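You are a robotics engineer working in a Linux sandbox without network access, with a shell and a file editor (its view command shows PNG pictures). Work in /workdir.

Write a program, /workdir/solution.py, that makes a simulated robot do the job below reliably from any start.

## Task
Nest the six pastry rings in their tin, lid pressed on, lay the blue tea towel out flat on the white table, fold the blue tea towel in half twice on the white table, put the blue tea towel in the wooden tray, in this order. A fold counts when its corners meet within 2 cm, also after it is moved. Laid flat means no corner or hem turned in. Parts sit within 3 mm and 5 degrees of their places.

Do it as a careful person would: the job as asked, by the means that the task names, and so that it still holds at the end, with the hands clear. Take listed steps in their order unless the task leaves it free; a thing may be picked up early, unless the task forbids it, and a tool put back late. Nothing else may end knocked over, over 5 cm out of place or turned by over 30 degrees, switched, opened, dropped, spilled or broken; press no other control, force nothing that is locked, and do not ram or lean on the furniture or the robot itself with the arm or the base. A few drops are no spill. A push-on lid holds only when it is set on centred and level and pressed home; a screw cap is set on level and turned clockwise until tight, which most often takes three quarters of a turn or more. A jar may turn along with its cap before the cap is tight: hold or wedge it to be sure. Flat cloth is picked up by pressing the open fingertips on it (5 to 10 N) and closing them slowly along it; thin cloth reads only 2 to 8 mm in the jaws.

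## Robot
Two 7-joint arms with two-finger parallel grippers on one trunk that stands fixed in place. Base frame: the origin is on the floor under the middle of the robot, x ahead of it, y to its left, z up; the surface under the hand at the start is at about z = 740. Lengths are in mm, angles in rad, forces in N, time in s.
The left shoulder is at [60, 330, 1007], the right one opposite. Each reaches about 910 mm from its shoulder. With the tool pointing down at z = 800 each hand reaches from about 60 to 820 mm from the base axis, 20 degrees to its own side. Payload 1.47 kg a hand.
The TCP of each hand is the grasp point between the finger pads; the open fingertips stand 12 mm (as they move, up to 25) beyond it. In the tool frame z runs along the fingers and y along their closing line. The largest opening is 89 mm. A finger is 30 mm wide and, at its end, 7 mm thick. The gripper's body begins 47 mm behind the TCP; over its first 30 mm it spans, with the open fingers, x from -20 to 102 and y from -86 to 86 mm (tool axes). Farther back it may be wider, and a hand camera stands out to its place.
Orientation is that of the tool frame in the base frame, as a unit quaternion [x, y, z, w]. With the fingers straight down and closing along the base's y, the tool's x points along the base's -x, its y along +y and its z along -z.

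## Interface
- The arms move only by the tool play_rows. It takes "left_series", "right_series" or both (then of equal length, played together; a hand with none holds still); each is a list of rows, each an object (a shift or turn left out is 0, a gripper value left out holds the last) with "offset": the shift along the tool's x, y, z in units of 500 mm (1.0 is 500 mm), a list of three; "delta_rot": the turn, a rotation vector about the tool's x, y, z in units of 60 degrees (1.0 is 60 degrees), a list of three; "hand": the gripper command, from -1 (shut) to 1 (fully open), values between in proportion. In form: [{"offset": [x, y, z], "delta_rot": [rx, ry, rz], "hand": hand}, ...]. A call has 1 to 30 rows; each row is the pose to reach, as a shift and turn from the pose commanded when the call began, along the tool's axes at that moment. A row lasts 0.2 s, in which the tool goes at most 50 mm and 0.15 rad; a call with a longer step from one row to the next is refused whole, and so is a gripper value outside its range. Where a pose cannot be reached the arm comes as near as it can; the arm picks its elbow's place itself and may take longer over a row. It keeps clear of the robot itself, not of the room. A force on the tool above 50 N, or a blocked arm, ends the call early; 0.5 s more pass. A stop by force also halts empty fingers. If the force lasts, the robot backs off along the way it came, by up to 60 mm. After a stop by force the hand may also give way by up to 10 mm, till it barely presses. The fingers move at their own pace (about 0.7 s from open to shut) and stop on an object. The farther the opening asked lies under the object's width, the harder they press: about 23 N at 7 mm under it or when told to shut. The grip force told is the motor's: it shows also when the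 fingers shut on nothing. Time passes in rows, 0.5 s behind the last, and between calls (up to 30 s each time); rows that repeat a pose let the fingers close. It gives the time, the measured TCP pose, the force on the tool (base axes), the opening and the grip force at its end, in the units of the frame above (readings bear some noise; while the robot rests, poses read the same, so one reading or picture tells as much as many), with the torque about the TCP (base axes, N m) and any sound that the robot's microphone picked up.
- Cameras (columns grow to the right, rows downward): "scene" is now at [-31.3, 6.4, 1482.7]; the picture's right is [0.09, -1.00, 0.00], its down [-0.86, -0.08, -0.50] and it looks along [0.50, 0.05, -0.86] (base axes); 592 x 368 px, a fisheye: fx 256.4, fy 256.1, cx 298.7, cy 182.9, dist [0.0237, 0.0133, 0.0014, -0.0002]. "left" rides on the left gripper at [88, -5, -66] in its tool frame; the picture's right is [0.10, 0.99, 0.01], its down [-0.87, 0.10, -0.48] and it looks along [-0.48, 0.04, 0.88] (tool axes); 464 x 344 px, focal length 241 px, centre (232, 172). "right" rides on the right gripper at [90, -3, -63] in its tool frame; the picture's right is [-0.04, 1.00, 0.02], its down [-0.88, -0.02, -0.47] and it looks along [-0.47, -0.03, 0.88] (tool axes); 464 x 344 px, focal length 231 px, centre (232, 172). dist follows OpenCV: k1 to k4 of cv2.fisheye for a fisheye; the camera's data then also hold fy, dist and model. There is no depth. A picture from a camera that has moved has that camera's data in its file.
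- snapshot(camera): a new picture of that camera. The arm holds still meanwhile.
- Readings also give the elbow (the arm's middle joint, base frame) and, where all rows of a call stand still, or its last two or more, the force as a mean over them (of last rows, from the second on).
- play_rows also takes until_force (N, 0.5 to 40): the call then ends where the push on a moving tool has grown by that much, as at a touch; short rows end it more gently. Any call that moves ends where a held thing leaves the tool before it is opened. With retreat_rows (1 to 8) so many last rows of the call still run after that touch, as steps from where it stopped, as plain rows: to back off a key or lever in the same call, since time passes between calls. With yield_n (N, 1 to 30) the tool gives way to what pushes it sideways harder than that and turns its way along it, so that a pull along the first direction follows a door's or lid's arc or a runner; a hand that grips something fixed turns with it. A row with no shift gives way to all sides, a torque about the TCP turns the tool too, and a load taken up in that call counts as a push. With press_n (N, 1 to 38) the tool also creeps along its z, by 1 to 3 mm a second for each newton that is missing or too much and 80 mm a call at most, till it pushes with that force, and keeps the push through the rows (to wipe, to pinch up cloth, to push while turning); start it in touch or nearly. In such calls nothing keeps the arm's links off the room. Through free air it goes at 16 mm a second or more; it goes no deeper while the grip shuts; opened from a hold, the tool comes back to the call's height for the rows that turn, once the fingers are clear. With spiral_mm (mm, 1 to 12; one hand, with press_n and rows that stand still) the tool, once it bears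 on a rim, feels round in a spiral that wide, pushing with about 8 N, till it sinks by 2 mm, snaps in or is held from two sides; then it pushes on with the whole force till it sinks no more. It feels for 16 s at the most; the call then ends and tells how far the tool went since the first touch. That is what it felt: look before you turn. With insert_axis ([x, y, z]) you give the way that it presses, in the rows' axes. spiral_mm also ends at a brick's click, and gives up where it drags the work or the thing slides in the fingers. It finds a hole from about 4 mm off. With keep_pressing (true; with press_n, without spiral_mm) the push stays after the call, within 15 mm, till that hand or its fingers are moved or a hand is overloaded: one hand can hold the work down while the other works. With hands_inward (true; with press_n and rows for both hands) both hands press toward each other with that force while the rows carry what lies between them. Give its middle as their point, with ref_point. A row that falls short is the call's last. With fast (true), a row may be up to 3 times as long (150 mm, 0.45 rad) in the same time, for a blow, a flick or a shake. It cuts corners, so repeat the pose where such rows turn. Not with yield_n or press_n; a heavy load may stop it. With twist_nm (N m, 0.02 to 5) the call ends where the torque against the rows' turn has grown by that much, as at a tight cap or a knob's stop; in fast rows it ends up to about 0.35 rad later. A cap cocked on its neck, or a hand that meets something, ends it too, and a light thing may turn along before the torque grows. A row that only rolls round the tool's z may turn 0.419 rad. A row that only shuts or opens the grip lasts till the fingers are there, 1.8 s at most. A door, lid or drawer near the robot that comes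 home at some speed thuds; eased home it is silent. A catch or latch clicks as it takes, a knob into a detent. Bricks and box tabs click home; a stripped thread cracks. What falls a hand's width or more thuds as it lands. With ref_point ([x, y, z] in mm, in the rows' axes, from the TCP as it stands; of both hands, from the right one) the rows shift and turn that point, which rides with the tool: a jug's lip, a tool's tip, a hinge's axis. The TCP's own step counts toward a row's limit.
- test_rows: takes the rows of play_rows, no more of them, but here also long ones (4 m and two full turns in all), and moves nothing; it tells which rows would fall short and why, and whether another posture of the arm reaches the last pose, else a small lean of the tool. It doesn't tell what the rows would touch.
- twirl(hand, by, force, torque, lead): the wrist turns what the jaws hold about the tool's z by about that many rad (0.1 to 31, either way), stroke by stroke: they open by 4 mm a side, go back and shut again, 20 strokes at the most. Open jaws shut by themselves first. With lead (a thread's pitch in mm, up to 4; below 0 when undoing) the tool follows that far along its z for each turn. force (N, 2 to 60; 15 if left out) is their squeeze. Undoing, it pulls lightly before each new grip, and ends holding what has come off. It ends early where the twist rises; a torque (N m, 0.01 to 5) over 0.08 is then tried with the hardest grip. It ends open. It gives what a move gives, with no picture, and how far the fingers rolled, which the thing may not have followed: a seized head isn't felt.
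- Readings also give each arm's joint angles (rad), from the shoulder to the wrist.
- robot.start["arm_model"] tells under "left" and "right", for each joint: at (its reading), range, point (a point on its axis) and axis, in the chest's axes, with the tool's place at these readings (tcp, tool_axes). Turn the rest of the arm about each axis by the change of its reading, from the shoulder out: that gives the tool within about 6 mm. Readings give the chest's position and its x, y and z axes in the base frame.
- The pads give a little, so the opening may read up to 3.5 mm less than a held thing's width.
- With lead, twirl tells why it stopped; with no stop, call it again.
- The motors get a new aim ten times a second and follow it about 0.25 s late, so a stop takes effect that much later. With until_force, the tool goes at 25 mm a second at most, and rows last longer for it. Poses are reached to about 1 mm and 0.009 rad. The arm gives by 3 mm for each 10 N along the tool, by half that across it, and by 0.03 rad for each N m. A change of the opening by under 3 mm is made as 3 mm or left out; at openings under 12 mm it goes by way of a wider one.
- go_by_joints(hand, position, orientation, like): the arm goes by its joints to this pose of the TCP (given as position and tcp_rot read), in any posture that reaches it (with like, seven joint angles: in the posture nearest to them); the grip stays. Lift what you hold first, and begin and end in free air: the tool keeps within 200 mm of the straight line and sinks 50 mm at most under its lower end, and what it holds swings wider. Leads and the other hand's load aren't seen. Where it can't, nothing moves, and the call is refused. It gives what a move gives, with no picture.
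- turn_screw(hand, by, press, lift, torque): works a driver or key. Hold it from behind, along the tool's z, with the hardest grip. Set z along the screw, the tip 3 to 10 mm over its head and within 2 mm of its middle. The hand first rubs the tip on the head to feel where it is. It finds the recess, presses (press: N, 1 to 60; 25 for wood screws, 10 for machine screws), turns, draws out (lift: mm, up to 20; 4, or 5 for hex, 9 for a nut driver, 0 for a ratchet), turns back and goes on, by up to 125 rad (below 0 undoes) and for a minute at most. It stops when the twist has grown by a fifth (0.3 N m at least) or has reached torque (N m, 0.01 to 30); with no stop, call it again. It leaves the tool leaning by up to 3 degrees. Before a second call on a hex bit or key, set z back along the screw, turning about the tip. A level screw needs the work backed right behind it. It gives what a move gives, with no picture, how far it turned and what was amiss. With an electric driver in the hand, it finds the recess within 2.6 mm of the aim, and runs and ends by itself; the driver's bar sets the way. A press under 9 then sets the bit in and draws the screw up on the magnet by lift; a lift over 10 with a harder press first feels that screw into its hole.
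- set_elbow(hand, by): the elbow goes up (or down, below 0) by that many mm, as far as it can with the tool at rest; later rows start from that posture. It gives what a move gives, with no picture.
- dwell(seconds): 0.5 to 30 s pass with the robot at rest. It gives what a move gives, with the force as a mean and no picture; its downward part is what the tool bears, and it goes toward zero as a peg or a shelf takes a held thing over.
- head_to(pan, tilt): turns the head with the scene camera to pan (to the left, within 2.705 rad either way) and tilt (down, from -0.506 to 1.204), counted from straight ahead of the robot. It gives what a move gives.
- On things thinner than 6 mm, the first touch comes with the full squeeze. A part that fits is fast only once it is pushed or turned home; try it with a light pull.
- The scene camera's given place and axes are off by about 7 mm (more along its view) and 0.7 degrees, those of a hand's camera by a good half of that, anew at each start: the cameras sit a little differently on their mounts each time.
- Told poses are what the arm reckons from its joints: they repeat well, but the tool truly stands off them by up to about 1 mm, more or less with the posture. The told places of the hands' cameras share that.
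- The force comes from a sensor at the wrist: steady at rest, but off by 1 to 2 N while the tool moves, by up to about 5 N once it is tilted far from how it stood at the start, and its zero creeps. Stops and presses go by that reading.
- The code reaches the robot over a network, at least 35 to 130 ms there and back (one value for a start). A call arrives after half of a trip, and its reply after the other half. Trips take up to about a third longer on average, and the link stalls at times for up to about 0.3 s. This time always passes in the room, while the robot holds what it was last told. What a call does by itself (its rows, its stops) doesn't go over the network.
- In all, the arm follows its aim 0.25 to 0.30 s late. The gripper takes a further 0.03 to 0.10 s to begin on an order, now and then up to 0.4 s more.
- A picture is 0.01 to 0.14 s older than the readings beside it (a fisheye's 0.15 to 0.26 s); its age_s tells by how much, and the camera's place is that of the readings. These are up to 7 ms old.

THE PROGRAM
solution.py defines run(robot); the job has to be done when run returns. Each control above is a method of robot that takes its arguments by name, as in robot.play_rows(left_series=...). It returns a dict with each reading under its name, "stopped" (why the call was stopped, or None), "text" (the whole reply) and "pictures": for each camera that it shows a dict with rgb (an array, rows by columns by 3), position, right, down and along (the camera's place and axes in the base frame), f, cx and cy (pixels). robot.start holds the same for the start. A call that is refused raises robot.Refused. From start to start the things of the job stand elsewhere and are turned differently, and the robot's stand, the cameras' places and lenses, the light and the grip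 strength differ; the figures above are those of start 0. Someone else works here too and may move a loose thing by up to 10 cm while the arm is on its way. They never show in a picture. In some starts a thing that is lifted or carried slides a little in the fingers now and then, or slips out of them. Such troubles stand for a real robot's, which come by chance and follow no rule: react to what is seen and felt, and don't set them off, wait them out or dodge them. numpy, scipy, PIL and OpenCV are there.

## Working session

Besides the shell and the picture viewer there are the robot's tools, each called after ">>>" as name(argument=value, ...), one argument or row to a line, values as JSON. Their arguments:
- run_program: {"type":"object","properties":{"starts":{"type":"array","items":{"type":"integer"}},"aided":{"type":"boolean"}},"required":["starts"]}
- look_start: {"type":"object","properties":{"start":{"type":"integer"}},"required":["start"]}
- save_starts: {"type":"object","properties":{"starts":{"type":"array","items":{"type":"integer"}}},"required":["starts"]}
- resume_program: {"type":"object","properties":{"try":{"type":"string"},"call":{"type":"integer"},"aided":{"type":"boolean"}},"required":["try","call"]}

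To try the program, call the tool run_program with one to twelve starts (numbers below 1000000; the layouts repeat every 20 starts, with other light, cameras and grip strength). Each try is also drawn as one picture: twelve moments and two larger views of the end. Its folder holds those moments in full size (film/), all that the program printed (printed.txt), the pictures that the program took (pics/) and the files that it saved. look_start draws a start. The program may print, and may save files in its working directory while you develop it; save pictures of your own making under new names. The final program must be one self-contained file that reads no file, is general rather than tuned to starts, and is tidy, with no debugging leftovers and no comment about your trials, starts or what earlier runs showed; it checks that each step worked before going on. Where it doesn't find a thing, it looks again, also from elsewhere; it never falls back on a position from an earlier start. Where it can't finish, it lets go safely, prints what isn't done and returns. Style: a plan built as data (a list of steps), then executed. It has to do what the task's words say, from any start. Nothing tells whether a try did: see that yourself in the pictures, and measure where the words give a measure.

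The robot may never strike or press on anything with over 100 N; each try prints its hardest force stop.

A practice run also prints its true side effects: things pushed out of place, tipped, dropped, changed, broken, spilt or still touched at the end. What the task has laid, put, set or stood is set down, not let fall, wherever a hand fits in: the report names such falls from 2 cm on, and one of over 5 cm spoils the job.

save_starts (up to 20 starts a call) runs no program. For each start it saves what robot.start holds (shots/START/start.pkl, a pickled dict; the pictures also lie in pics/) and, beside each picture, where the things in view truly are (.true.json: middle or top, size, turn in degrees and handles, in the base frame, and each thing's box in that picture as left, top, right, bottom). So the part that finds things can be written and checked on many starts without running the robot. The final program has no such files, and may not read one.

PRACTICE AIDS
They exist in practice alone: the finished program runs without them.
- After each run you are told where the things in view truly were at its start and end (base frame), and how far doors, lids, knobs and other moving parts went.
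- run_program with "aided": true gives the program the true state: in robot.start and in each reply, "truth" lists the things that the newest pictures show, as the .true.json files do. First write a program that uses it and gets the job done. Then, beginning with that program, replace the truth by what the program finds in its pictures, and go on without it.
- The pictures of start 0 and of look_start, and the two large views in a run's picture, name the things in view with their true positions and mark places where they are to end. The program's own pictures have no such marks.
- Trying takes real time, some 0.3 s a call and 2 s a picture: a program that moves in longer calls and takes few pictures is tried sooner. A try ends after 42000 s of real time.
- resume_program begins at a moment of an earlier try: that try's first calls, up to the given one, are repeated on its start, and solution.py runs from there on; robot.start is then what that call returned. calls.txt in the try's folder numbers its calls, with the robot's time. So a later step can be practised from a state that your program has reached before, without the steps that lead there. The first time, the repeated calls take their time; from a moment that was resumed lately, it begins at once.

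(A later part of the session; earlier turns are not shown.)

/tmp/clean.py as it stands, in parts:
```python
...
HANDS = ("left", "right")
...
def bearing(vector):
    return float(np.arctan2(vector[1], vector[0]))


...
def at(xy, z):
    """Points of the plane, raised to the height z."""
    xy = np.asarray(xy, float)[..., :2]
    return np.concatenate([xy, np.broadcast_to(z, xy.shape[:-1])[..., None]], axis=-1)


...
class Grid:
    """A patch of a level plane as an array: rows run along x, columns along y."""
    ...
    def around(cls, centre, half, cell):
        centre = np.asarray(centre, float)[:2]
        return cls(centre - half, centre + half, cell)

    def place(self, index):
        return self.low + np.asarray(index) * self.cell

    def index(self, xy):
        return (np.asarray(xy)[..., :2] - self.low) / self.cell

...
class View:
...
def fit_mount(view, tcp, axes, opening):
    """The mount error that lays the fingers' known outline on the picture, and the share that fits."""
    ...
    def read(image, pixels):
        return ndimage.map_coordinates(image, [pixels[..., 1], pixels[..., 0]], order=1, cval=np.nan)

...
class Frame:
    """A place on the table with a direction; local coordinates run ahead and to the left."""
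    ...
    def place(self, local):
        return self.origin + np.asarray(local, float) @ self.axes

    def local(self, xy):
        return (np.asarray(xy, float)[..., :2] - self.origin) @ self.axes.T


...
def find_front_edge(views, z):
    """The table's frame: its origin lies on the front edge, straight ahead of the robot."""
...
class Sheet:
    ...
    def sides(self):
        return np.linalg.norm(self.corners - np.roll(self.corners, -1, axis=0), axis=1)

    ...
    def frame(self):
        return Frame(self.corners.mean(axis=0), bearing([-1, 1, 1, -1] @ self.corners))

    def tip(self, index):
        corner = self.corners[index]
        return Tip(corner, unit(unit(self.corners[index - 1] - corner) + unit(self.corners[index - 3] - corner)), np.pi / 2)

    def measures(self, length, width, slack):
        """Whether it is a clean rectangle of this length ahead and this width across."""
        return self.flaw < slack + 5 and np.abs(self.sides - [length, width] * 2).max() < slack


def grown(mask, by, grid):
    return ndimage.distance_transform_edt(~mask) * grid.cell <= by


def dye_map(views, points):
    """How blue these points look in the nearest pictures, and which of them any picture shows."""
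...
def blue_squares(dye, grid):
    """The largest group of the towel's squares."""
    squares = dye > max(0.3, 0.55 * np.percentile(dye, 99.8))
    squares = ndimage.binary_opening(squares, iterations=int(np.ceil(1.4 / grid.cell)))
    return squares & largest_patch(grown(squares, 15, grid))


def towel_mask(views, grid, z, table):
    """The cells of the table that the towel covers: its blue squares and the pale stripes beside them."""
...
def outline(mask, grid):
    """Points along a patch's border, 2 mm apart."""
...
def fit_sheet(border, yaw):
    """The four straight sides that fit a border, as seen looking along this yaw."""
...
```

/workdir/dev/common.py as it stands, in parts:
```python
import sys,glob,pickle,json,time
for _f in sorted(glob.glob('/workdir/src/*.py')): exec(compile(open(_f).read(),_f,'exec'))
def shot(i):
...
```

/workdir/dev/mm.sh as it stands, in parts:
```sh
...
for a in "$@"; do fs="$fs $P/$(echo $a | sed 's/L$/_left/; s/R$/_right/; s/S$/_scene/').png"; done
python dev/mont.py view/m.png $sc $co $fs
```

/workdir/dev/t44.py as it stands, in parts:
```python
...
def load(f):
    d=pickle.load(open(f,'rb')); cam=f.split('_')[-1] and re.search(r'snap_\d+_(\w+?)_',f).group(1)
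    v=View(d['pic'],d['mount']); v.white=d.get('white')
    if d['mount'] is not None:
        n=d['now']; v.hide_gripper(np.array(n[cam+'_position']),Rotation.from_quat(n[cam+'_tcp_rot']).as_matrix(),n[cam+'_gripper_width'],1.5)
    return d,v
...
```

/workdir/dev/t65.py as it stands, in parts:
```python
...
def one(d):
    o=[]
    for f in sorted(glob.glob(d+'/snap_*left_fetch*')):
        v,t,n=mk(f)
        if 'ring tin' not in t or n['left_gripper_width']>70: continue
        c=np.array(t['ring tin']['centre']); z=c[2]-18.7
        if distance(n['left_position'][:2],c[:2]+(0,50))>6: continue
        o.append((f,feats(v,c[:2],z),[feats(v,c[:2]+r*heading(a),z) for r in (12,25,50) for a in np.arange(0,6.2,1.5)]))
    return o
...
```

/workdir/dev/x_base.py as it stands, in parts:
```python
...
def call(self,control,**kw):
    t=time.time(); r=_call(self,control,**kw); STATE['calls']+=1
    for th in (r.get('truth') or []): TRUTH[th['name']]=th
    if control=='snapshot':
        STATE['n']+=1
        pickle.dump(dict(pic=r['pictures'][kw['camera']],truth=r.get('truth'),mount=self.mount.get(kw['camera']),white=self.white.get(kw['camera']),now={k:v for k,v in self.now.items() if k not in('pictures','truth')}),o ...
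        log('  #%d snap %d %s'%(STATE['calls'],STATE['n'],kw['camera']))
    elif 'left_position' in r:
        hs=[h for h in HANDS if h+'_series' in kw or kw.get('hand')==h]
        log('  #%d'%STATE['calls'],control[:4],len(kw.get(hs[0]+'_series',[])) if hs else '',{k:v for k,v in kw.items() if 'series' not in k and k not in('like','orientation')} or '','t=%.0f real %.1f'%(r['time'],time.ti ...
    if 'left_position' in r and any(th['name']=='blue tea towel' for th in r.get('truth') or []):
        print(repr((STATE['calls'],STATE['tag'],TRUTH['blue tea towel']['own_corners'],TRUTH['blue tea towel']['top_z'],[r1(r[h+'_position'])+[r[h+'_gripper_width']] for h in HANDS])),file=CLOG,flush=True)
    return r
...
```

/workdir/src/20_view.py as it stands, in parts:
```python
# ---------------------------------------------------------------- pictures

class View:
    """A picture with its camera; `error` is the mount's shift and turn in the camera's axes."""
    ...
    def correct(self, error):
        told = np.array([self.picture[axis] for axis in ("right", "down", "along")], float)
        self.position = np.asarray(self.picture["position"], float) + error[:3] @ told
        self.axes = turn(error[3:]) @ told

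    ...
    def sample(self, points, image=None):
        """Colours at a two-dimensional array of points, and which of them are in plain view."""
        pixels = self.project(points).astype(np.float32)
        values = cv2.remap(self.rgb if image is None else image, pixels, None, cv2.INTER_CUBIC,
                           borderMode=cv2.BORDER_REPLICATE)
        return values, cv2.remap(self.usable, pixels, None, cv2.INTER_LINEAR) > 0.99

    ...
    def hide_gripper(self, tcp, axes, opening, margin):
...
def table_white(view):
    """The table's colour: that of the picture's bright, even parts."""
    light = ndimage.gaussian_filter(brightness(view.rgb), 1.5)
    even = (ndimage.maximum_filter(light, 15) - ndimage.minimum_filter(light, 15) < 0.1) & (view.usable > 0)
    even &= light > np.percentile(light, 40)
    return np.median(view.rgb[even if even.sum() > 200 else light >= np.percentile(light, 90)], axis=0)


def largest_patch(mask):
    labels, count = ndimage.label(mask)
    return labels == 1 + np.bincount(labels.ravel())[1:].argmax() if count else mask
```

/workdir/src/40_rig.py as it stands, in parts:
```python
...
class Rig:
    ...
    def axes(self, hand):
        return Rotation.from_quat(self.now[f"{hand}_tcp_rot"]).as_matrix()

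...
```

```bash
cd /workdir && cat > dev/ua.py <<'EOF'
"""offline access to the pictures of an unaided run"""
import json,glob,pickle,os,sys
from PIL import Image
exec(''.join(open(f).read() for f in sorted(glob.glob('/workdir/src/*.py'))))
class Run:
    def __init__(s,name,z):
        r,st=name.split('_'); s.dir=f'/workdir/runs/{r}_start{st}'; s.z=z
        start=pickle.load(open(f'/workdir/shots/{st}/start.pkl','rb'))
        s.cam={}
        for h in HANDS:
            A=Rotation.from_quat(start[h+'_tcp_rot']).as_matrix(); p=start['pictures'][h]
            s.cam[h]=((np.array(p['position'])-start[h+'_position'])@A, np.array([p[k] for k in('right','down','along')])@A)
        s.names=[os.path.basename(f)[:-4] for f in sorted(glob.glob(s.dir+'/pics/*.png'),key=lambda f:int(os.path.basename(f).split('_')[0]))]
        s.names=[n for n in s.names if not n.startswith('000')]
        s.snaps=[int(l.split()[0]) for l in open(s.dir+'/calls.txt') if 'snapshot' in l]
        s.mount={}; s.white={}
        c=s.dir.replace('/runs/','/dev/cache_')+'.pkl'
        if os.path.exists(c): s.mount,s.white,t=pickle.load(open(c,'rb'))
        else:
            for h,n in (('left',s.names[3]),('right',s.names[4])):
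                v=s.view(n); s.mount[h],sh=fit_mount(v,v.tcp,v.tool,88.9)
            vs={h:[s.view(n) for n in s.names[5:17] if h in n] for h in HANDS}
            s.white={h:np.median([table_white(v) for v in vs[h]],axis=0) for h in HANDS}
            t=find_front_edge(vs['left']+vs['right'],z); t=(t.origin,t.yaw)
            pickle.dump((s.mount,s.white,t),open(c,'wb'))
        s.table=Frame(*t)
    def full(s,n): return n if isinstance(n,str) else next(x for x in s.names if int(x.split('_')[0])==n)
    def call(s,n): return s.snaps[s.names.index(s.full(n))]
    def view(s,n,opening=88.9):
        n=s.full(n); p=json.load(open(f'{s.dir}/pics/{n}.json')); p['rgb']=np.array(Image.open(f'{s.dir}/pics/{n}.png').convert('RGB')); h=n.split('_')[1]
        v=View(p,s.mount.get(h)); v.white=s.white.get(h)
        if h in HANDS:
            o,C=s.cam[h]; v.tool=np.array([p[k] for k in('right','down','along')]).T@C; v.tcp=np.array(p['position'])-v.tool@o
            if h in s.mount: v.hide_gripper(v.tcp,v.tool,opening,1.5)
        return v
ZS={200:740,201:749,202:744,203:744,204:740,205:741,206:736,207:749,208:736,209:749,210:745,211:737.5}
EOF
cat > dev/t70.py <<'EOF'
exec(open('/workdir/dev/ua.py').read())
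rows=[]
for st,z in ZS.items():
    if st in (204,207): continue
    R=Run('114_%d'%st,z); last=None
    for a,b in zip(R.names,R.names[1:]):
        if 'left' in a and 'right' in b and int(a[:-5])>100 and int(b[:-6])==int(a[:-5])+1:
            vs=[R.view(a),R.view(b)]
            if abs(vs[0].tcp[2]-z-280)>25: continue
            g=Grid.around((vs[0].tcp+vs[1].tcp)[:2]/2,380,1.5)
            try: sh=fit_sheet(outline(towel_mask(vs,g,z+3,R.table),g),R.table.yaw)
            except Stuck: continue
            if sh.measures(470,330,30):
                print(st,a,'call',R.call(b),sh.blunt.round(1),sh.sides.round(),round(sh.flaw,1),R.table.local(sh.corners)[:,0].round()); last=(vs,sh)
    vs,sh=last; row=[]
    for i in range(4):
        t=sh.tip(i); F=Frame(t.place,bearing(t.inward)-np.pi/4); G=Grid((-20,-20),(55,55),0.5)
        im=vs[0 if i>1 else 1].sample(at(F.place(G.xy),z+2))[0].clip(0,255).astype(np.uint8).copy()
        cv2.circle(im,(40,40),1,(255,0,0),-1); cv2.putText(im,'%d %d %.0f'%(st,i,sh.blunt[i]),(2,12),0,0.4,(255,0,0)); row.append(im)
    rows.append(np.vstack(row))
Image.fromarray(np.hstack(rows)).save('view/m.png')
EOF
python dev/t70.py
```

```text
200 293_left call 257 [ 9.8 10.5  7.9  9.1] [469. 327. 473. 331.] 10.5 [ 43. 512. 503.  31.]
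200 300_left call 263 [ 9.8 11.   7.1  8.5] [471. 330. 474. 331.] 11.0 [ 22. 493. 483.   9.]
200 312_left call 274 [9.7 7.6 4.9 7.7] [472. 331. 473. 334.] 9.7 [ 20. 492. 486.  13.]
200 319_left call 281 [9.  8.6 5.1 6.6] [472. 332. 473. 333.] 9.0 [ 20. 492. 489.  15.]
200 322_left call 284 [8.8 8.5 5.6 6.8] [472. 333. 473. 333.] 8.8 [ 20. 492. 489.  16.]
200 325_left call 287 [9.1 8.7 5.3 6.6] [473. 333. 474. 333.] 9.1 [ 20. 492. 489.  15.]
201 270_left call 236 [8.3 6.4 8.6 5.6] [467. 323. 469. 331.] 8.6 [ 51. 517. 500.  31.]
201 276_left call 242 [9.  7.6 8.4 4.3] [469. 328. 469. 329.] 9.0 [ 28. 497. 478.   9.]
201 288_left call 253 [8.1 6.4 8.7 5.2] [470. 330. 473. 330.] 8.7 [ 26. 496. 482.   9.]
201 296_left call 260 [7.3 5.9 5.9 4. ] [469. 329. 471. 327.] 7.3 [ 26. 495. 483.  12.]
201 299_left call 263 [7.  6.2 4.9 3.7] [469. 329. 471. 327.] 7.0 [ 27. 495. 483.  12.]
201 302_left call 266 [6.5 6.1 5.5 3.9] [469. 329. 471. 326.] 6.5 [ 27. 495. 483.  12.]
202 314_left call 276 [ 9.5  1.1 14.3  6.5] [462. 322. 475. 333.] 14.3 [ 31. 493. 504.  29.]
202 320_left call 282 [ 8.9  4.1 13.4  7. ] [466. 329. 475. 331.] 13.4 [ 10. 476. 481.   7.]
202 333_left call 294 [ 9.   3.  10.5  7.4] [466. 328. 474. 332.] 10.5 [ 10. 476. 481.   6.]
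202 341_left call 301 [8.9 3.7 6.8 5.8] [468. 329. 473. 333.] 8.9 [  8. 476. 480.   7.]
202 348_left call 308 [9.3 3.3 5.8 5.4] [468. 330. 472. 332.] 9.3 [  7. 475. 483.  11.]
202 351_left call 311 [9.1 2.9 6.1 5.9] [468. 329. 473. 332.] 9.1 [  7. 475. 483.  11.]
203 438_left call 395 [7.8 3.5 4.4 0.7] [458. 322. 476. 323.] 7.8 [ 55. 513. 514.  38.]
203 444_left call 401 [4.4 5.4 4.8 1.5] [459. 327. 477. 321.] 8.3 [ 37. 495. 493.  17.]
203 456_left call 412 [4.2 4.2 1.6 0.9] [460. 329. 474. 322.] 8.4 [ 35. 495. 496.  22.]
203 465_left call 420 [3.7 4.  0.5 1.4] [461. 326. 474. 321.] 8.2 [ 35. 496. 497.  24.]
203 468_left call 423 [3.1 3.9 1.7 0.8] [460. 327. 476. 320.] 8.8 [ 36. 496. 498.  22.]
203 471_left call 426 [3.1 4.  1.4 0.7] [460. 327. 476. 321.] 9.2 [ 36. 496. 498.  22.]
205 310_left call 272 [10.7  2.6 14.4  9.2] [467. 321. 474. 332.] 14.4 [ 44. 511. 505.  31.]
205 316_left call 278 [10.4  3.6 12.3  8.4] [471. 326. 474. 333.] 12.3 [ 22. 493. 484.  10.]
205 328_left call 289 [10.1  2.5  5.8  7.7] [472. 327. 472. 333.] 10.1 [ 21. 493. 487.  16.]
205 336_left call 296 [9.  2.4 6.4 6.3] [472. 328. 471. 332.] 9.0 [ 22. 494. 491.  20.]
205 339_left call 299 [9.7 2.8 6.  7.2] [472. 328. 471. 333.] 9.7 [ 23. 494. 491.  20.]
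205 342_left call 302 [9.8 3.  6.2 6.7] [472. 328. 470. 333.] 9.8 [ 22. 494. 491.  20.]
206 415_left call 371 [12.   2.6 14.3  6.8] [473. 328. 471. 334.] 14.3 [ 34. 507. 501.  29.]
206 421_left call 377 [13.6  2.  14.8  6.1] [472. 330. 471. 335.] 14.8 [ 13. 485. 481.   9.]
206 433_left call 388 [11.5  2.1  9.5  5.5] [472. 329. 470. 337.] 11.5 [ 13. 484. 481.  11.]
206 436_left call 391 [10.6  3.2  9.7  5.4] [474. 329. 470. 336.] 10.6 [ 12. 486. 482.  11.]
206 439_left call 394 [10.3  2.4 12.2  5.7] [473. 329. 470. 336.] 12.2 [ 13. 486. 482.  11.]
208 263_left call 229 [12.5 10.   9.5  8.1] [465. 320. 472. 329.] 12.5 [ 30. 495. 502.  30.]
208 269_left call 235 [12.1  9.7 10.6  8. ] [467. 325. 479. 329.] 12.1 [ 11. 478. 481.   3.]
208 282_left call 246 [10.8  7.4  5.2  7.2] [468. 326. 476. 330.] 10.8 [ 10. 478. 482.   6.]
208 289_left call 253 [11.9  7.5  5.   4. ] [469. 326. 470. 329.] 11.9 [  8. 477. 485.  15.]
208 292_left call 256 [11.   7.6  5.3  4.7] [469. 326. 472. 328.] 11.0 [  8. 477. 485.  13.]
208 295_left call 259 [10.7  8.   4.9  4.4] [469. 327. 471. 326.] 10.7 [  9. 477. 485.  13.]
209 520_left call 473 [ 6.4 16.7  8.9  6.5] [473. 324. 462. 335.] 16.7 [ 27. 500. 515.  54.]
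209 526_left call 479 [ 4.  16.3 10.2  3.8] [472. 330. 469. 332.] 16.3 [  6. 477. 500.  32.]
209 538_left call 490 [ 3.7 15.1  8.   3.6] [471. 333. 467. 333.] 15.1 [ 12. 482. 504.  37.]
209 541_left call 493 [ 3.9 15.1  8.2  3.4] [471. 333. 467. 333.] 15.1 [ 12. 482. 504.  38.]
209 547_left call 499 [ 3.4 15.   8.2  4. ] [471. 333. 468. 332.] 15.0 [ 12. 482. 504.  38.]
209 569_left call 521 [14.6  6.3  6.7  7.8] [472. 324. 466. 332.] 14.6 [ 49. 520. 503.  38.]
209 575_left call 527 [13.2  8.1  6.4  6.1] [474. 331. 468. 332.] 13.2 [ 27. 500. 483.  15.]
209 587_left call 538 [10.5  7.2  5.1  6. ] [473. 332. 467. 334.] 10.5 [ 25. 498. 483.  17.]
209 594_left call 545 [9.7 6.6 5.8 6.3] [471. 333. 467. 334.] 9.7 [ 27. 498. 485.  18.]
209 602_left call 553 [9.6 6.2 6.2 6.1] [472. 332. 467. 335.] 9.6 [ 26. 498. 486.  19.]
209 606_left call 556 [10.6  5.9  5.8  5.7] [472. 331. 466. 335.] 10.6 [ 26. 498. 486.  20.]
210 287_left call 250 [12.3 11.1 10.3  9.9] [473. 324. 473. 331.] 12.3 [ 45. 517. 501.  28.]
210 293_left call 256 [11.9  9.8  8.3  8.5] [474. 328. 472. 329.] 11.9 [ 23. 496. 480.   8.]
210 305_left call 267 [9.7 8.  4.7 6.4] [476. 329. 471. 328.] 9.7 [ 20. 496. 487.  16.]
210 308_left call 270 [9.6 8.1 5.  5.4] [476. 330. 470. 328.] 9.6 [ 20. 496. 487.  17.]
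210 311_left call 273 [9.8 8.1 4.9 5.9] [476. 329. 471. 329.] 9.8 [ 20. 496. 487.  17.]
211 327_left call 288 [ 9.3  5.9 14.5  6.3] [457. 320. 474. 333.] 14.5 [ 31. 487. 508.  35.]
211 333_left call 294 [ 8.1  8.2 11.8  6.5] [469. 326. 470. 332.] 11.8 [ 11. 480. 481.  11.]
211 345_left call 305 [7.  6.5 8.4 6.1] [470. 328. 471. 330.] 8.4 [ 19. 489. 491.  20.]
211 348_left call 308 [7.6 5.2 9.9 6.2] [470. 328. 472. 331.] 9.9 [ 18. 488. 492.  20.]
211 351_left call 311 [7.4 6.2 8.3 5.3] [470. 329. 471. 331.] 9.4 [ 18. 488. 492.  21.]
```

View /workdir/view/m.png

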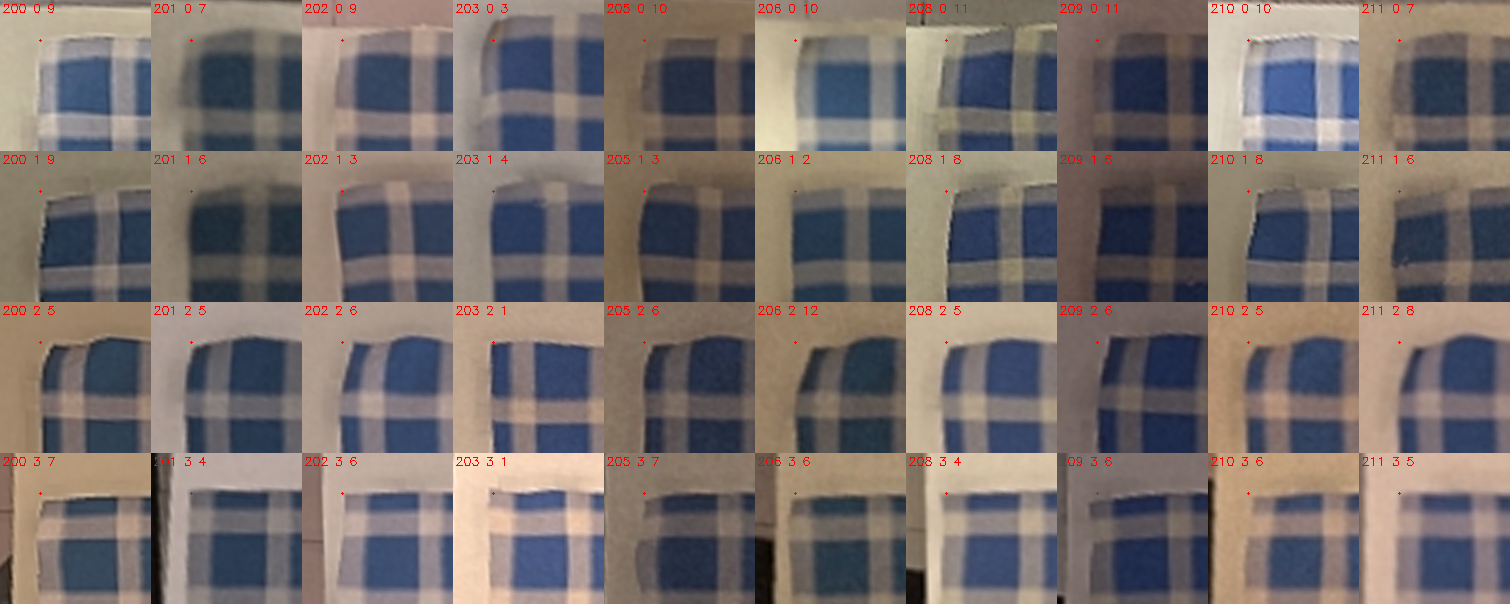

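```bash
cd /workdir && cat > dev/t71.py <<'EOF'
exec(open('/workdir/dev/ua.py').read())
R=Run('114_203',744); out=[]
for a,op,half in ((471,88.9,280),(482,88.9,220),(489,88.9,220),(521,3,220)):
    vs=[R.view(a,op),R.view(a+1,op)]
    c=(vs[0].tcp+vs[1].tcp)[:2]/2-(0 if a==471 else 60,0)
    g=Grid.around(c,half,half/187)
    dye,seen=dye_map(vs,at(g.xy,747)); m=towel_mask(vs,g,747,R.table)
    cols=[v.sample(at(g.xy,747)) for v in vs]; w=[s/np.linalg.norm(at(g.xy,747)-v.position,axis=-1)**8 for (_,s),v in zip(cols,vs)]
    im=((cols[0][0]*w[0][...,None]+cols[1][0]*w[1][...,None])/(w[0]+w[1]+1e-60)[...,None]).clip(0,255).astype(np.uint8)
    d=np.repeat(((dye+0.15)*500).clip(0,255).astype(np.uint8)[...,None],3,-1)
    e=m&~ndimage.binary_erosion(m); im[e]=(255,0,0)
    out.append(np.vstack([im[::-1,::-1][:372,:372],d[::-1,::-1][:372,:372]]))
Image.fromarray(np.hstack(out)).save('view/m.png')
print(R.white)
EOF
python dev/t71.py
```

```text
{'left': array([207. , 176. , 148.5], dtype=float32), 'right': array([164. , 154. , 147.5], dtype=float32)}
```

View /workdir/view/m.png

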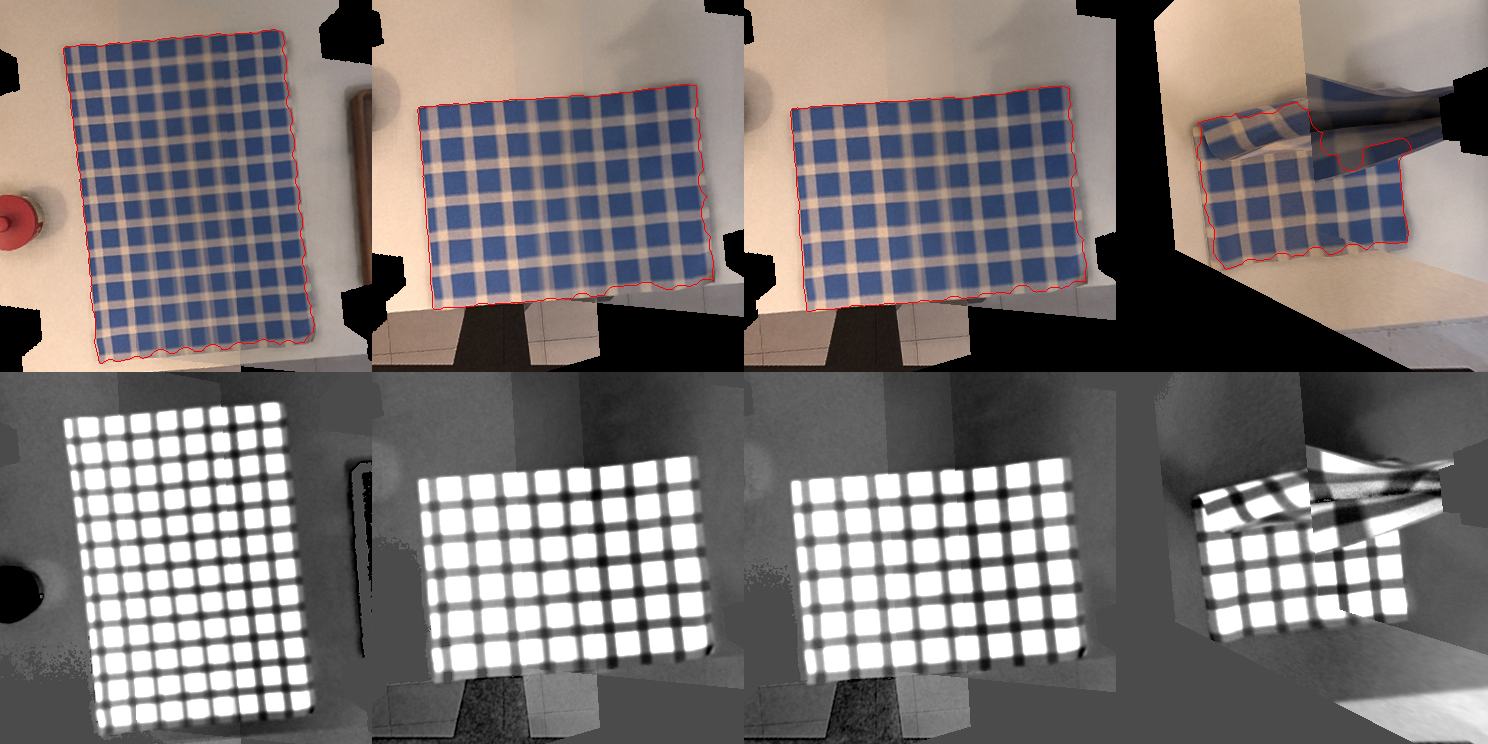

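```bash
cd /workdir && cat > dev/t72.py <<'EOF'
# collect pairs of pictures of the flat / folded towel from the logged runs
exec(open('/workdir/dev/ua.py').read())
import re
def mk(d):
    return dict(pic=d['pic'],mount=d['mount'],white=d['white'],now=d['now'])
items=[]
for dr in sorted(glob.glob('runs/*_start*')):
    r=int(dr[5:8])
    if r<85 or not os.path.exists(dr+'/log.txt'): continue
    st=[l for l in open(dr+'/log.txt') if l.startswith('STATE')]
    if not st: continue
    s=eval(st[0].split(' ',2)[2]); fs=sorted(glob.glob(dr+'/snap_*.pkl')); got={}
    for a,b in zip(fs,fs[1:]):
        m=re.search(r'left_(sheet|lying_end|take_corners)\.pkl',a)
        if m and b.endswith('right_%s.pkl'%m.group(1)):
            A,B=(pickle.load(open(f,'rb')) for f in (a,b))
            t=[t for t in (A['truth'] or [])+(B['truth'] or []) if t['name']=='blue tea towel']
            if not t: continue
            t=t[0]; o=t['lies_open']; o=o/100 if o>1.5 else o
            kind=m.group(1) if m.group(1)!='sheet' else 'flat' if o>0.93 else 'half' if 0.46<o<0.54 else 'quarter' if 0.22<o<0.28 else None
            if kind and (kind in('flat','lying_end') or kind not in got): got[kind]=dict(name=dr[5:]+'/'+a.split('/')[-1][5:8],kind=kind,state=s,corners=np.array(t['own_corners']),v=[mk(A),mk(B)])
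    items+=got.values()
pickle.dump(items,open('dev/sheets.pkl','wb'))
import collections; print(collections.Counter(i['kind'] for i in items))
EOF
python dev/t72.py; nproc; cat src/10_geometry.py | sed -n 45,80p
```

```text
Counter({'quarter': 74, 'take_corners': 59, 'flat': 59, 'half': 59, 'lying_end': 56})
2


def shifted(tool, xy=(0.0, 0.0), z=0.0):
    return tool + pose(xy, z, 0.0)


def fingertip(opening):
    """How far the fingertips stand beyond the TCP: they swing on links of 55 mm."""
    return float(np.sqrt(55.0 ** 2 - (opening / 2 - 9.0) ** 2) - 30.0)


class Grid:
    """A patch of a level plane as an array: rows run along x, columns along y."""

    def __init__(self, low, high, cell):
        self.low = np.asarray(low, float)[:2]
        self.cell = cell
        self.shape = tuple(np.round((np.asarray(high)[:2] - self.low) / cell).astype(int) + 1)
        self.xy = self.place(np.moveaxis(np.indices(self.shape), 0, -1))

    @classmethod
    def around(cls, centre, half, cell):
        centre = np.asarray(centre, float)[:2]
        return cls(centre - half, centre + half, cell)

    def place(self, index):
        return self.low + np.asarray(index) * self.cell

    def index(self, xy):
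        return (np.asarray(xy)[..., :2] - self.low) / self.cell

    def sample(self, values, xy):
        index = np.moveaxis(np.atleast_2d(self.index(xy)), -1, 0)
        return ndimage.map_coordinates(values.astype(np.float32), index, order=1)
```

```bash
cd /workdir && cat > dev/t73.py <<'EOF'
exec(open('/workdir/dev/ua.py').read())
items=pickle.load(open('dev/sheets.pkl','rb'))
def views(it):
    out=[]
    for h,d in zip(HANDS,it['v']):
        v=View(d['pic'],d['mount']); v.white=d['white']; n=d['now']; v.tcp=np.array(n[h+'_position'])
        v.hide_gripper(v.tcp,Rotation.from_quat(n[h+'_tcp_rot']).as_matrix(),n[h+'_gripper_width'],1.5); out.append(v)
    return out
def table(it): return Frame(np.array(it['state']['table'][0]),it['state']['table'][1])
if __name__=='__main__' and 't73' in sys.argv[0]:
  for it in items:
    if it['kind']!='flat': continue
    vs=views(it); z=it['state']['z']; c=it['corners']; g=Grid.around(c.mean(0),330,1.5)
    m=towel_mask(vs,g,z+3,table(it)); sh=fit_sheet(outline(m,g),table(it).yaw)
    dye,seen=dye_map(vs,at(g.xy,z+3)); sq=blue_squares(dye*seen,g)
    d=ndimage.distance_transform_edt(~sq)*1.5; inner=ndimage.distance_transform_edt(m)*1.5; loc=sh.frame.local(g.xy); o=[]
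    for sd in (1,-1):
        part=(loc[...,1]*sd>100)&seen&(table(it).local(g.xy)[...,0]>0)
        bg=np.median(dye[part&(d>18)&(d<35)]); s=np.median(dye[part&(inner>15)&(d>4)&(d<6.5)]); cr=np.percentile(dye[part&(inner>15)&(d>4)],10)
        o.append('bg %.2f s %.2f c %.2f'%(bg,s-bg,cr-bg))
    tc=c[np.argmin(cdist(sh.corners,c[:,:2]),axis=1),:2]
    print(it['name'],*o,(sh.sides-[470,330]*2).round(),np.abs(sh.corners-tc).max().round())
EOF
python dev/t73.py
```

```text
100_start100/074 bg 0.02 s 0.23 c 0.10 bg -0.06 s 0.23 c 0.10 [-2. -7.  1. -1.] 5.0
100_start101/070 bg 0.02 s 0.20 c 0.05 bg 0.01 s 0.20 c 0.05 [ 6.  1. -1.  4.] 9.0
100_start103/113 bg 0.02 s 0.21 c 0.06 bg 0.01 s 0.20 c 0.06 [-0. -4.  2. -2.] 5.0
100_start105/069 bg 0.06 s 0.19 c 0.05 bg 0.03 s 0.17 c 0.03 [ 1. -5.  1.  2.] 5.0
100_start107/100 bg 0.02 s 0.14 c 0.00 bg -0.02 s 0.18 c 0.02 [ 3. -6. -2.  1.] 6.0
100_start108/071 bg 0.04 s 0.15 c 0.02 bg 0.02 s 0.17 c 0.02 [ 1. -2.  2.  4.] 3.0
100_start109/145 bg 0.01 s 0.15 c 0.01 bg 0.02 s 0.14 c -0.01 [ 3. -3. -8.  3.] 21.0
100_start110/071 bg 0.03 s 0.14 c -0.01 bg 0.04 s 0.14 c 0.01 [ 0. -6. -2. -1.] 6.0
100_start112/112 bg 0.04 s 0.20 c 0.07 bg -0.03 s 0.21 c 0.09 [-1. -7.  2.  1.] 5.0
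100_start113/076 bg 0.03 s 0.15 c 0.01 bg -0.01 s 0.14 c 0.01 [ 3. -9.  0. -4.] 9.0
100_start115/121 bg 0.01 s 0.20 c 0.07 bg 0.01 s 0.19 c 0.06 [ 2. -3.  5.  5.] 7.0
100_start117/069 bg 0.02 s 0.17 c 0.03 bg -0.01 s 0.18 c 0.02 [ 3. -2. -3.  4.] 4.0
102_start118/073 bg -0.00 s 0.24 c 0.09 bg -0.02 s 0.21 c 0.06 [2. 3. 3. 4.] 7.0
102_start119/070 bg 0.03 s 0.13 c -0.01 bg -0.02 s 0.11 c -0.04 [-5. -3.  1. -4.] 6.0
102_start120/158 bg 0.02 s 0.15 c 0.01 bg -0.03 s 0.13 c -0.04 [-1. -3. -3.  0.] 4.0
102_start121/077 bg 0.05 s 0.21 c 0.05 bg 0.00 s 0.19 c 0.03 [ 3. -3. -1.  6.] 5.0
102_start122/069 bg 0.01 s 0.20 c 0.08 bg 0.01 s 0.20 c 0.08 [2. 4. 2. 6.] 4.0
102_start123/134 bg 0.02 s 0.16 c 0.02 bg -0.02 s 0.18 c 0.00 [ 0. -5. -1. -0.] 3.0
102_start124/116 bg -0.00 s 0.21 c 0.08 bg -0.05 s 0.24 c 0.10 [ 2. -7.  2. -0.] 5.0
102_start125/070 bg 0.01 s 0.19 c 0.06 bg -0.01 s 0.17 c 0.05 [ 2. -4.  1.  1.] 3.0
102_start126/101 bg 0.03 s 0.15 c 0.04 bg 0.01 s 0.14 c 0.00 [ 0. -2. -1. -0.] 8.0
102_start127/132 bg 0.02 s 0.18 c 0.06 bg -0.01 s 0.16 c 0.05 [ 1. -4. -0.  2.] 8.0
102_start128/072 bg 0.03 s 0.15 c 0.03 bg -0.01 s 0.16 c 0.04 [1. 1. 2. 2.] 5.0
102_start129/104 bg 0.01 s 0.13 c 0.00 bg -0.00 s 0.14 c 0.00 [1. 2. 0. 2.] 12.0
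108_start130/112 bg 0.04 s 0.20 c 0.07 bg 0.03 s 0.18 c 0.07 [-1. -2.  1.  2.] 7.0
108_start131/133 bg 0.01 s 0.17 c 0.04 bg -0.01 s 0.15 c -0.01 [ 2. -3. -1. -1.] 43.0
108_start132/082 bg 0.05 s 0.15 c -0.01 bg 0.01 s 0.13 c -0.02 [ 2. -1. -1. -1.] 7.0
108_start133/075 bg 0.00 s 0.15 c 0.03 bg -0.04 s 0.15 c 0.02 [-1. -1.  0.  1.] 7.0
108_start135/090 bg 0.02 s 0.23 c 0.09 bg 0.01 s 0.24 c 0.09 [-0. -1.  0.  5.] 6.0
108_start136/087 bg 0.03 s 0.16 c 0.01 bg 0.01 s 0.15 c -0.01 [ 1. -1. -3.  2.] 5.0
108_start137/067 bg 0.02 s 0.20 c 0.07 bg -0.03 s 0.22 c 0.08 [4. 0. 2. 3.] 3.0
108_start138/068 bg 0.02 s 0.17 c 0.02 bg -0.02 s 0.16 c 0.02 [-1.  2. -2.  4.] 4.0
108_start140/086 bg 0.01 s 0.15 c 0.02 bg 0.02 s 0.14 c -0.00 [-1. -4. -0. -2.] 4.0
108_start141/072 bg 0.02 s 0.16 c 0.04 bg -0.00 s 0.16 c 0.04 [-6. -8.  4. -0.] 5.0
108_start148/069 bg 0.06 s 0.20 c 0.08 bg -0.01 s 0.21 c 0.09 [-1.  1.  4.  1.] 4.0
109_start141/009 bg 0.02 s 0.17 c 0.04 bg 0.01 s 0.16 c 0.04 [-5. -7.  4. -0.] 5.0
110_start139/071 bg 0.01 s 0.18 c 0.04 bg 0.02 s 0.14 c 0.01 [ 2. -2.  3.  1.] 5.0
110_start142/109 bg 0.03 s 0.17 c 0.05 bg 0.03 s 0.15 c 0.02 [-2. -3.  1. -0.] 8.0
110_start143/068 bg 0.03 s 0.15 c 0.00 bg 0.01 s 0.16 c 0.02 [ 2. -5.  1.  1.] 4.0
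110_start144/077 bg 0.01 s 0.14 c 0.00 bg -0.01 s 0.16 c 0.02 [ 2. -5.  2.  2.] 6.0
110_start145/067 bg 0.02 s 0.15 c 0.02 bg 0.03 s 0.12 c -0.01 [-4. -6.  0. -1.] 5.0
110_start146/102 bg 0.02 s 0.17 c 0.05 bg -0.01 s 0.15 c 0.03 [ 3. -4. -1.  1.] 12.0
110_start147/082 bg 0.01 s 0.17 c 0.03 bg 0.02 s 0.19 c 0.03 [ 3. -3. -6.  3.] 9.0
110_start149/083 bg 0.04 s 0.19 c 0.07 bg -0.00 s 0.21 c 0.07 [4. 1. 1. 1.] 4.0
110_start151/084 bg 0.02 s 0.23 c 0.07 bg -0.01 s 0.21 c 0.05 [-2. -2.  4. -1.] 8.0
110_start154/099 bg 0.02 s 0.18 c 0.05 bg 0.01 s 0.18 c 0.04 [2. 3. 2. 3.] 6.0
110_start155/068 bg 0.03 s 0.23 c 0.12 bg -0.02 s 0.21 c 0.10 [-1.  3.  4.  3.] 2.0
110_start161/087 bg 0.05 s 0.17 c 0.02 bg -0.00 s 0.20 c 0.05 [-1. -3.  3. -2.] 6.0
111_start150/085 bg 0.04 s 0.11 c -0.03 bg 0.01 s 0.11 c -0.04 [ 3. -1.  1. -4.] 4.0
111_start153/072 bg 0.03 s 0.22 c 0.10 bg -0.00 s 0.23 c 0.10 [2. 1. 4. 5.] 6.0
111_start158/068 bg 0.02 s 0.18 c 0.04 bg -0.02 s 0.19 c 0.03 [3. 0. 0. 5.] 5.0
111_start159/080 bg 0.02 s 0.16 c 0.02 bg -0.01 s 0.15 c -0.00 [0. 3. 2. 1.] 5.0
111_start160/068 bg 0.01 s 0.18 c 0.05 bg 0.01 s 0.17 c 0.03 [-1.  1.  1.  2.] 4.0
111_start164/078 bg 0.01 s 0.16 c 0.03 bg -0.00 s 0.16 c 0.04 [ 1. -1.  2.  3.] 3.0
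111_start167/071 bg 0.04 s 0.20 c 0.08 bg -0.06 s 0.22 c 0.09 [ 2. -2. -0.  0.] 5.0
111_start169/099 bg 0.02 s 0.18 c 0.06 bg -0.00 s 0.17 c 0.05 [-3. -2. -1. -2.] 5.0
111_start171/066 bg 0.02 s 0.11 c -0.01 bg 0.00 s 0.09 c -0.04 [-4. -2. -2. -1.] 16.0
111_start175/080 bg 0.02 s 0.19 c 0.04 bg -0.02 s 0.20 c 0.04 [-0.  2. -1.  5.] 7.0
111_start181/077 bg 0.01 s 0.23 c 0.07 bg 0.01 s 0.19 c 0.06 [3. 1. 1. 4.] 5.0
```

```bash
cd /workdir && cat > dev/t74.py <<'EOF'
import sys
exec(open('/workdir/dev/t73.py').read())
old_mask=towel_mask
def closed(mask,by,grid): return ~grown(~grown(mask,by,grid),by,grid)
def local_mean(values,where,reach,grid):
    total,weight=(cv2.GaussianBlur((where*layer).astype(np.float32),(0,0),reach/grid.cell) for layer in (values,1.0))
    return total/(weight+1e-4)
INFO={}
def new_mask(views,grid,z,table):
    dye, seen = dye_map(views, at(grid.xy, z))
    seen &= table.local(grid.xy)[..., 0] > 0
    squares = blue_squares(dye * seen, grid)
    near = grown(squares, 16, grid) & seen
    dye = dye-local_mean(dye.clip(-0.04,0.16),grown(near, 25, grid) & ~near & seen,12,grid)
    mask = near & (dye > 0.075)
    between = closed(squares,8,grid)&~grown(squares,4,grid)
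    s=np.median(dye[between]); INFO['s']=s
    if s<0.115:
        crossings = ndimage.binary_opening(grown(squares,13,grid)&seen&(dye<0.5*(s-0.15)-0.01),iterations=int(np.ceil(2/grid.cell)))
        mask |= closed(mask|crossings,40,grid)&near
    return largest_patch(ndimage.binary_fill_holes(closed(mask,14,grid)))
def show(vs,z,tb,c,half):
    g=Grid.around(c,half,half/150)
    dye,seen=dye_map(vs,at(g.xy,z))
    cols=[v.sample(at(g.xy,z)) for v in vs]; w=[s/np.linalg.norm(at(g.xy,z)-v.position,axis=-1)**8 for (_,s),v in zip(cols,vs)]
    im=((cols[0][0]*w[0][...,None]+cols[1][0]*w[1][...,None])/(w[0]+w[1]+1e-60)[...,None]).clip(0,255).astype(np.uint8)
    for f,col in ((old_mask,(255,0,0)),(new_mask,(0,255,0))):
        m=f(vs,g,z,tb); im[m&~ndimage.binary_erosion(m)]=col
    im=im[::-1,::-1][:298,:298].copy(); cv2.putText(im,'%.2f'%INFO['s'],(2,14),0,0.5,(255,0,255)); return im
if 't74' in sys.argv[0]:
    R=Run('114_203',744); out=[]
    for a,op,half in ((414,88.9,220),(471,88.9,280),(482,88.9,220),(521,3,200),(534,88.9,180)):
        vs=[R.view(a,op),R.view(a+1,op)]
        out.append(show(vs,747,R.table,(vs[0].tcp+vs[1].tcp)[:2]/2-(0 if a==471 else 50,0),half))
    rows=[np.hstack(out)]
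    for nm in ('111_start171','111_start150'):
        out=[]
        for it in items:
            if it['name'].startswith(nm):
                vs=views(it); fl=it['kind']=='flat'; out.append(show(vs,it['state']['z']+3,table(it),(vs[0].tcp+vs[1].tcp)[:2]/2-(0 if fl else 50,0),280 if fl else 210))
        rows.append(np.hstack(out))
    Image.fromarray(np.vstack(rows)).save('view/m.png')
EOF
python dev/t74.py
```

```text
(no output)
```

View /workdir/view/m.png

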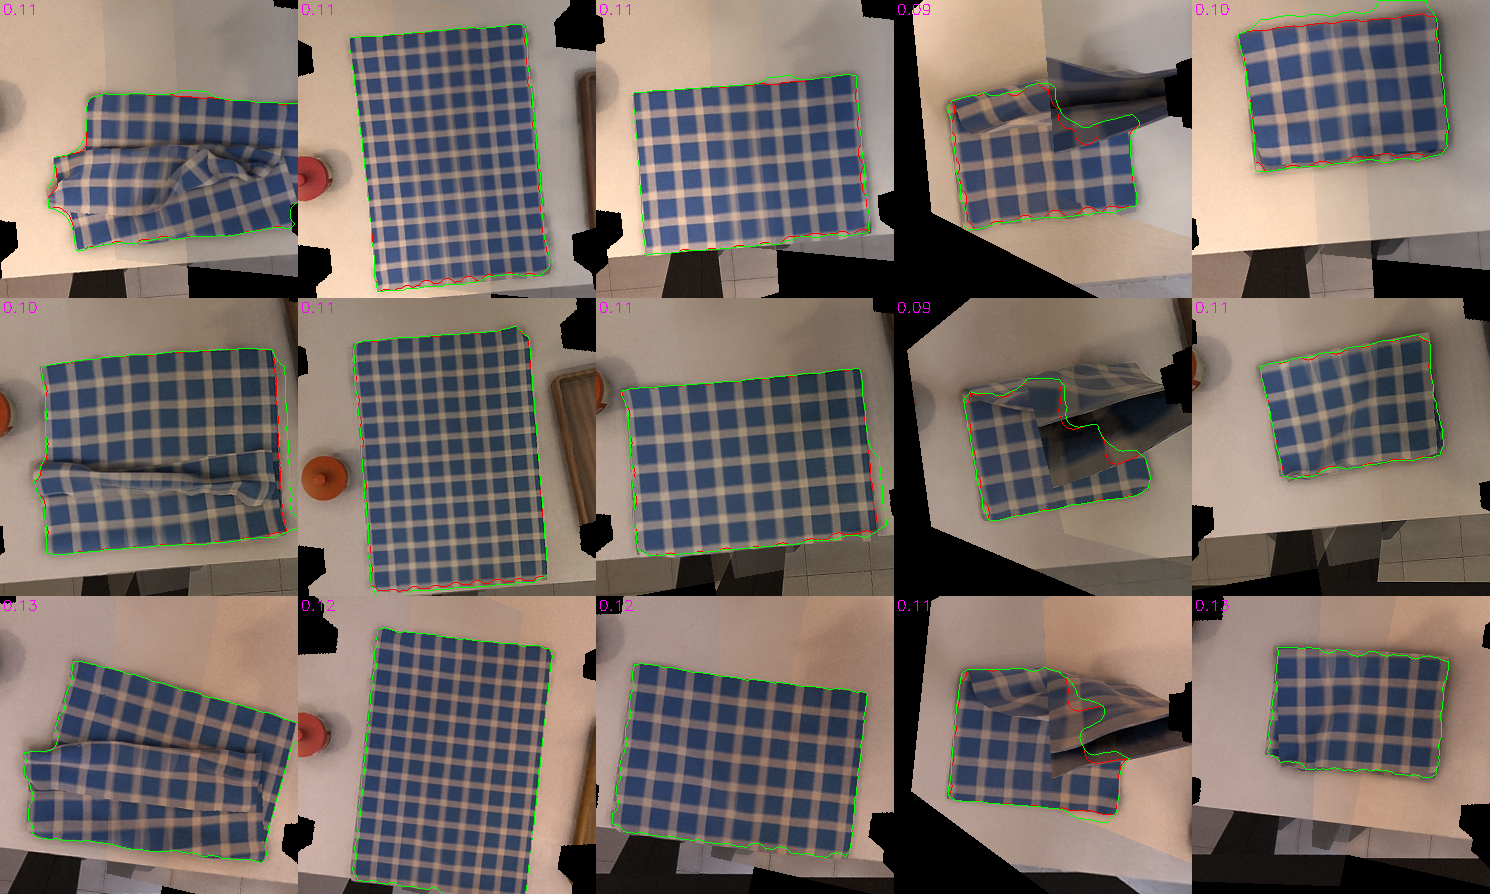

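```bash
cd /workdir && python - <<'EOF'
s=open('dev/t74.py').read()
a=s.index("    between ="); b=s.index("    return largest_patch")
s=s[:a]+'''    hem = grown(squares, 12, grid) & ~grown(squares, 4, grid) & seen
    along = local_mean(dye, hem, 12, grid); INFO['s']=np.median(along[hem])
    crossings = ndimage.binary_opening(hem & (along < 0.085) & (dye < np.minimum(along - 0.05, -0.025)), iterations=int(np.ceil(1.4 / grid.cell)))
    mask |= closed(mask|crossings,40,grid) & grown(crossings, 18, grid) & near
'''+s[b:]
open('dev/t74.py','w').write(s)
EOF
python dev/t74.py
```

```text
(no output)
```

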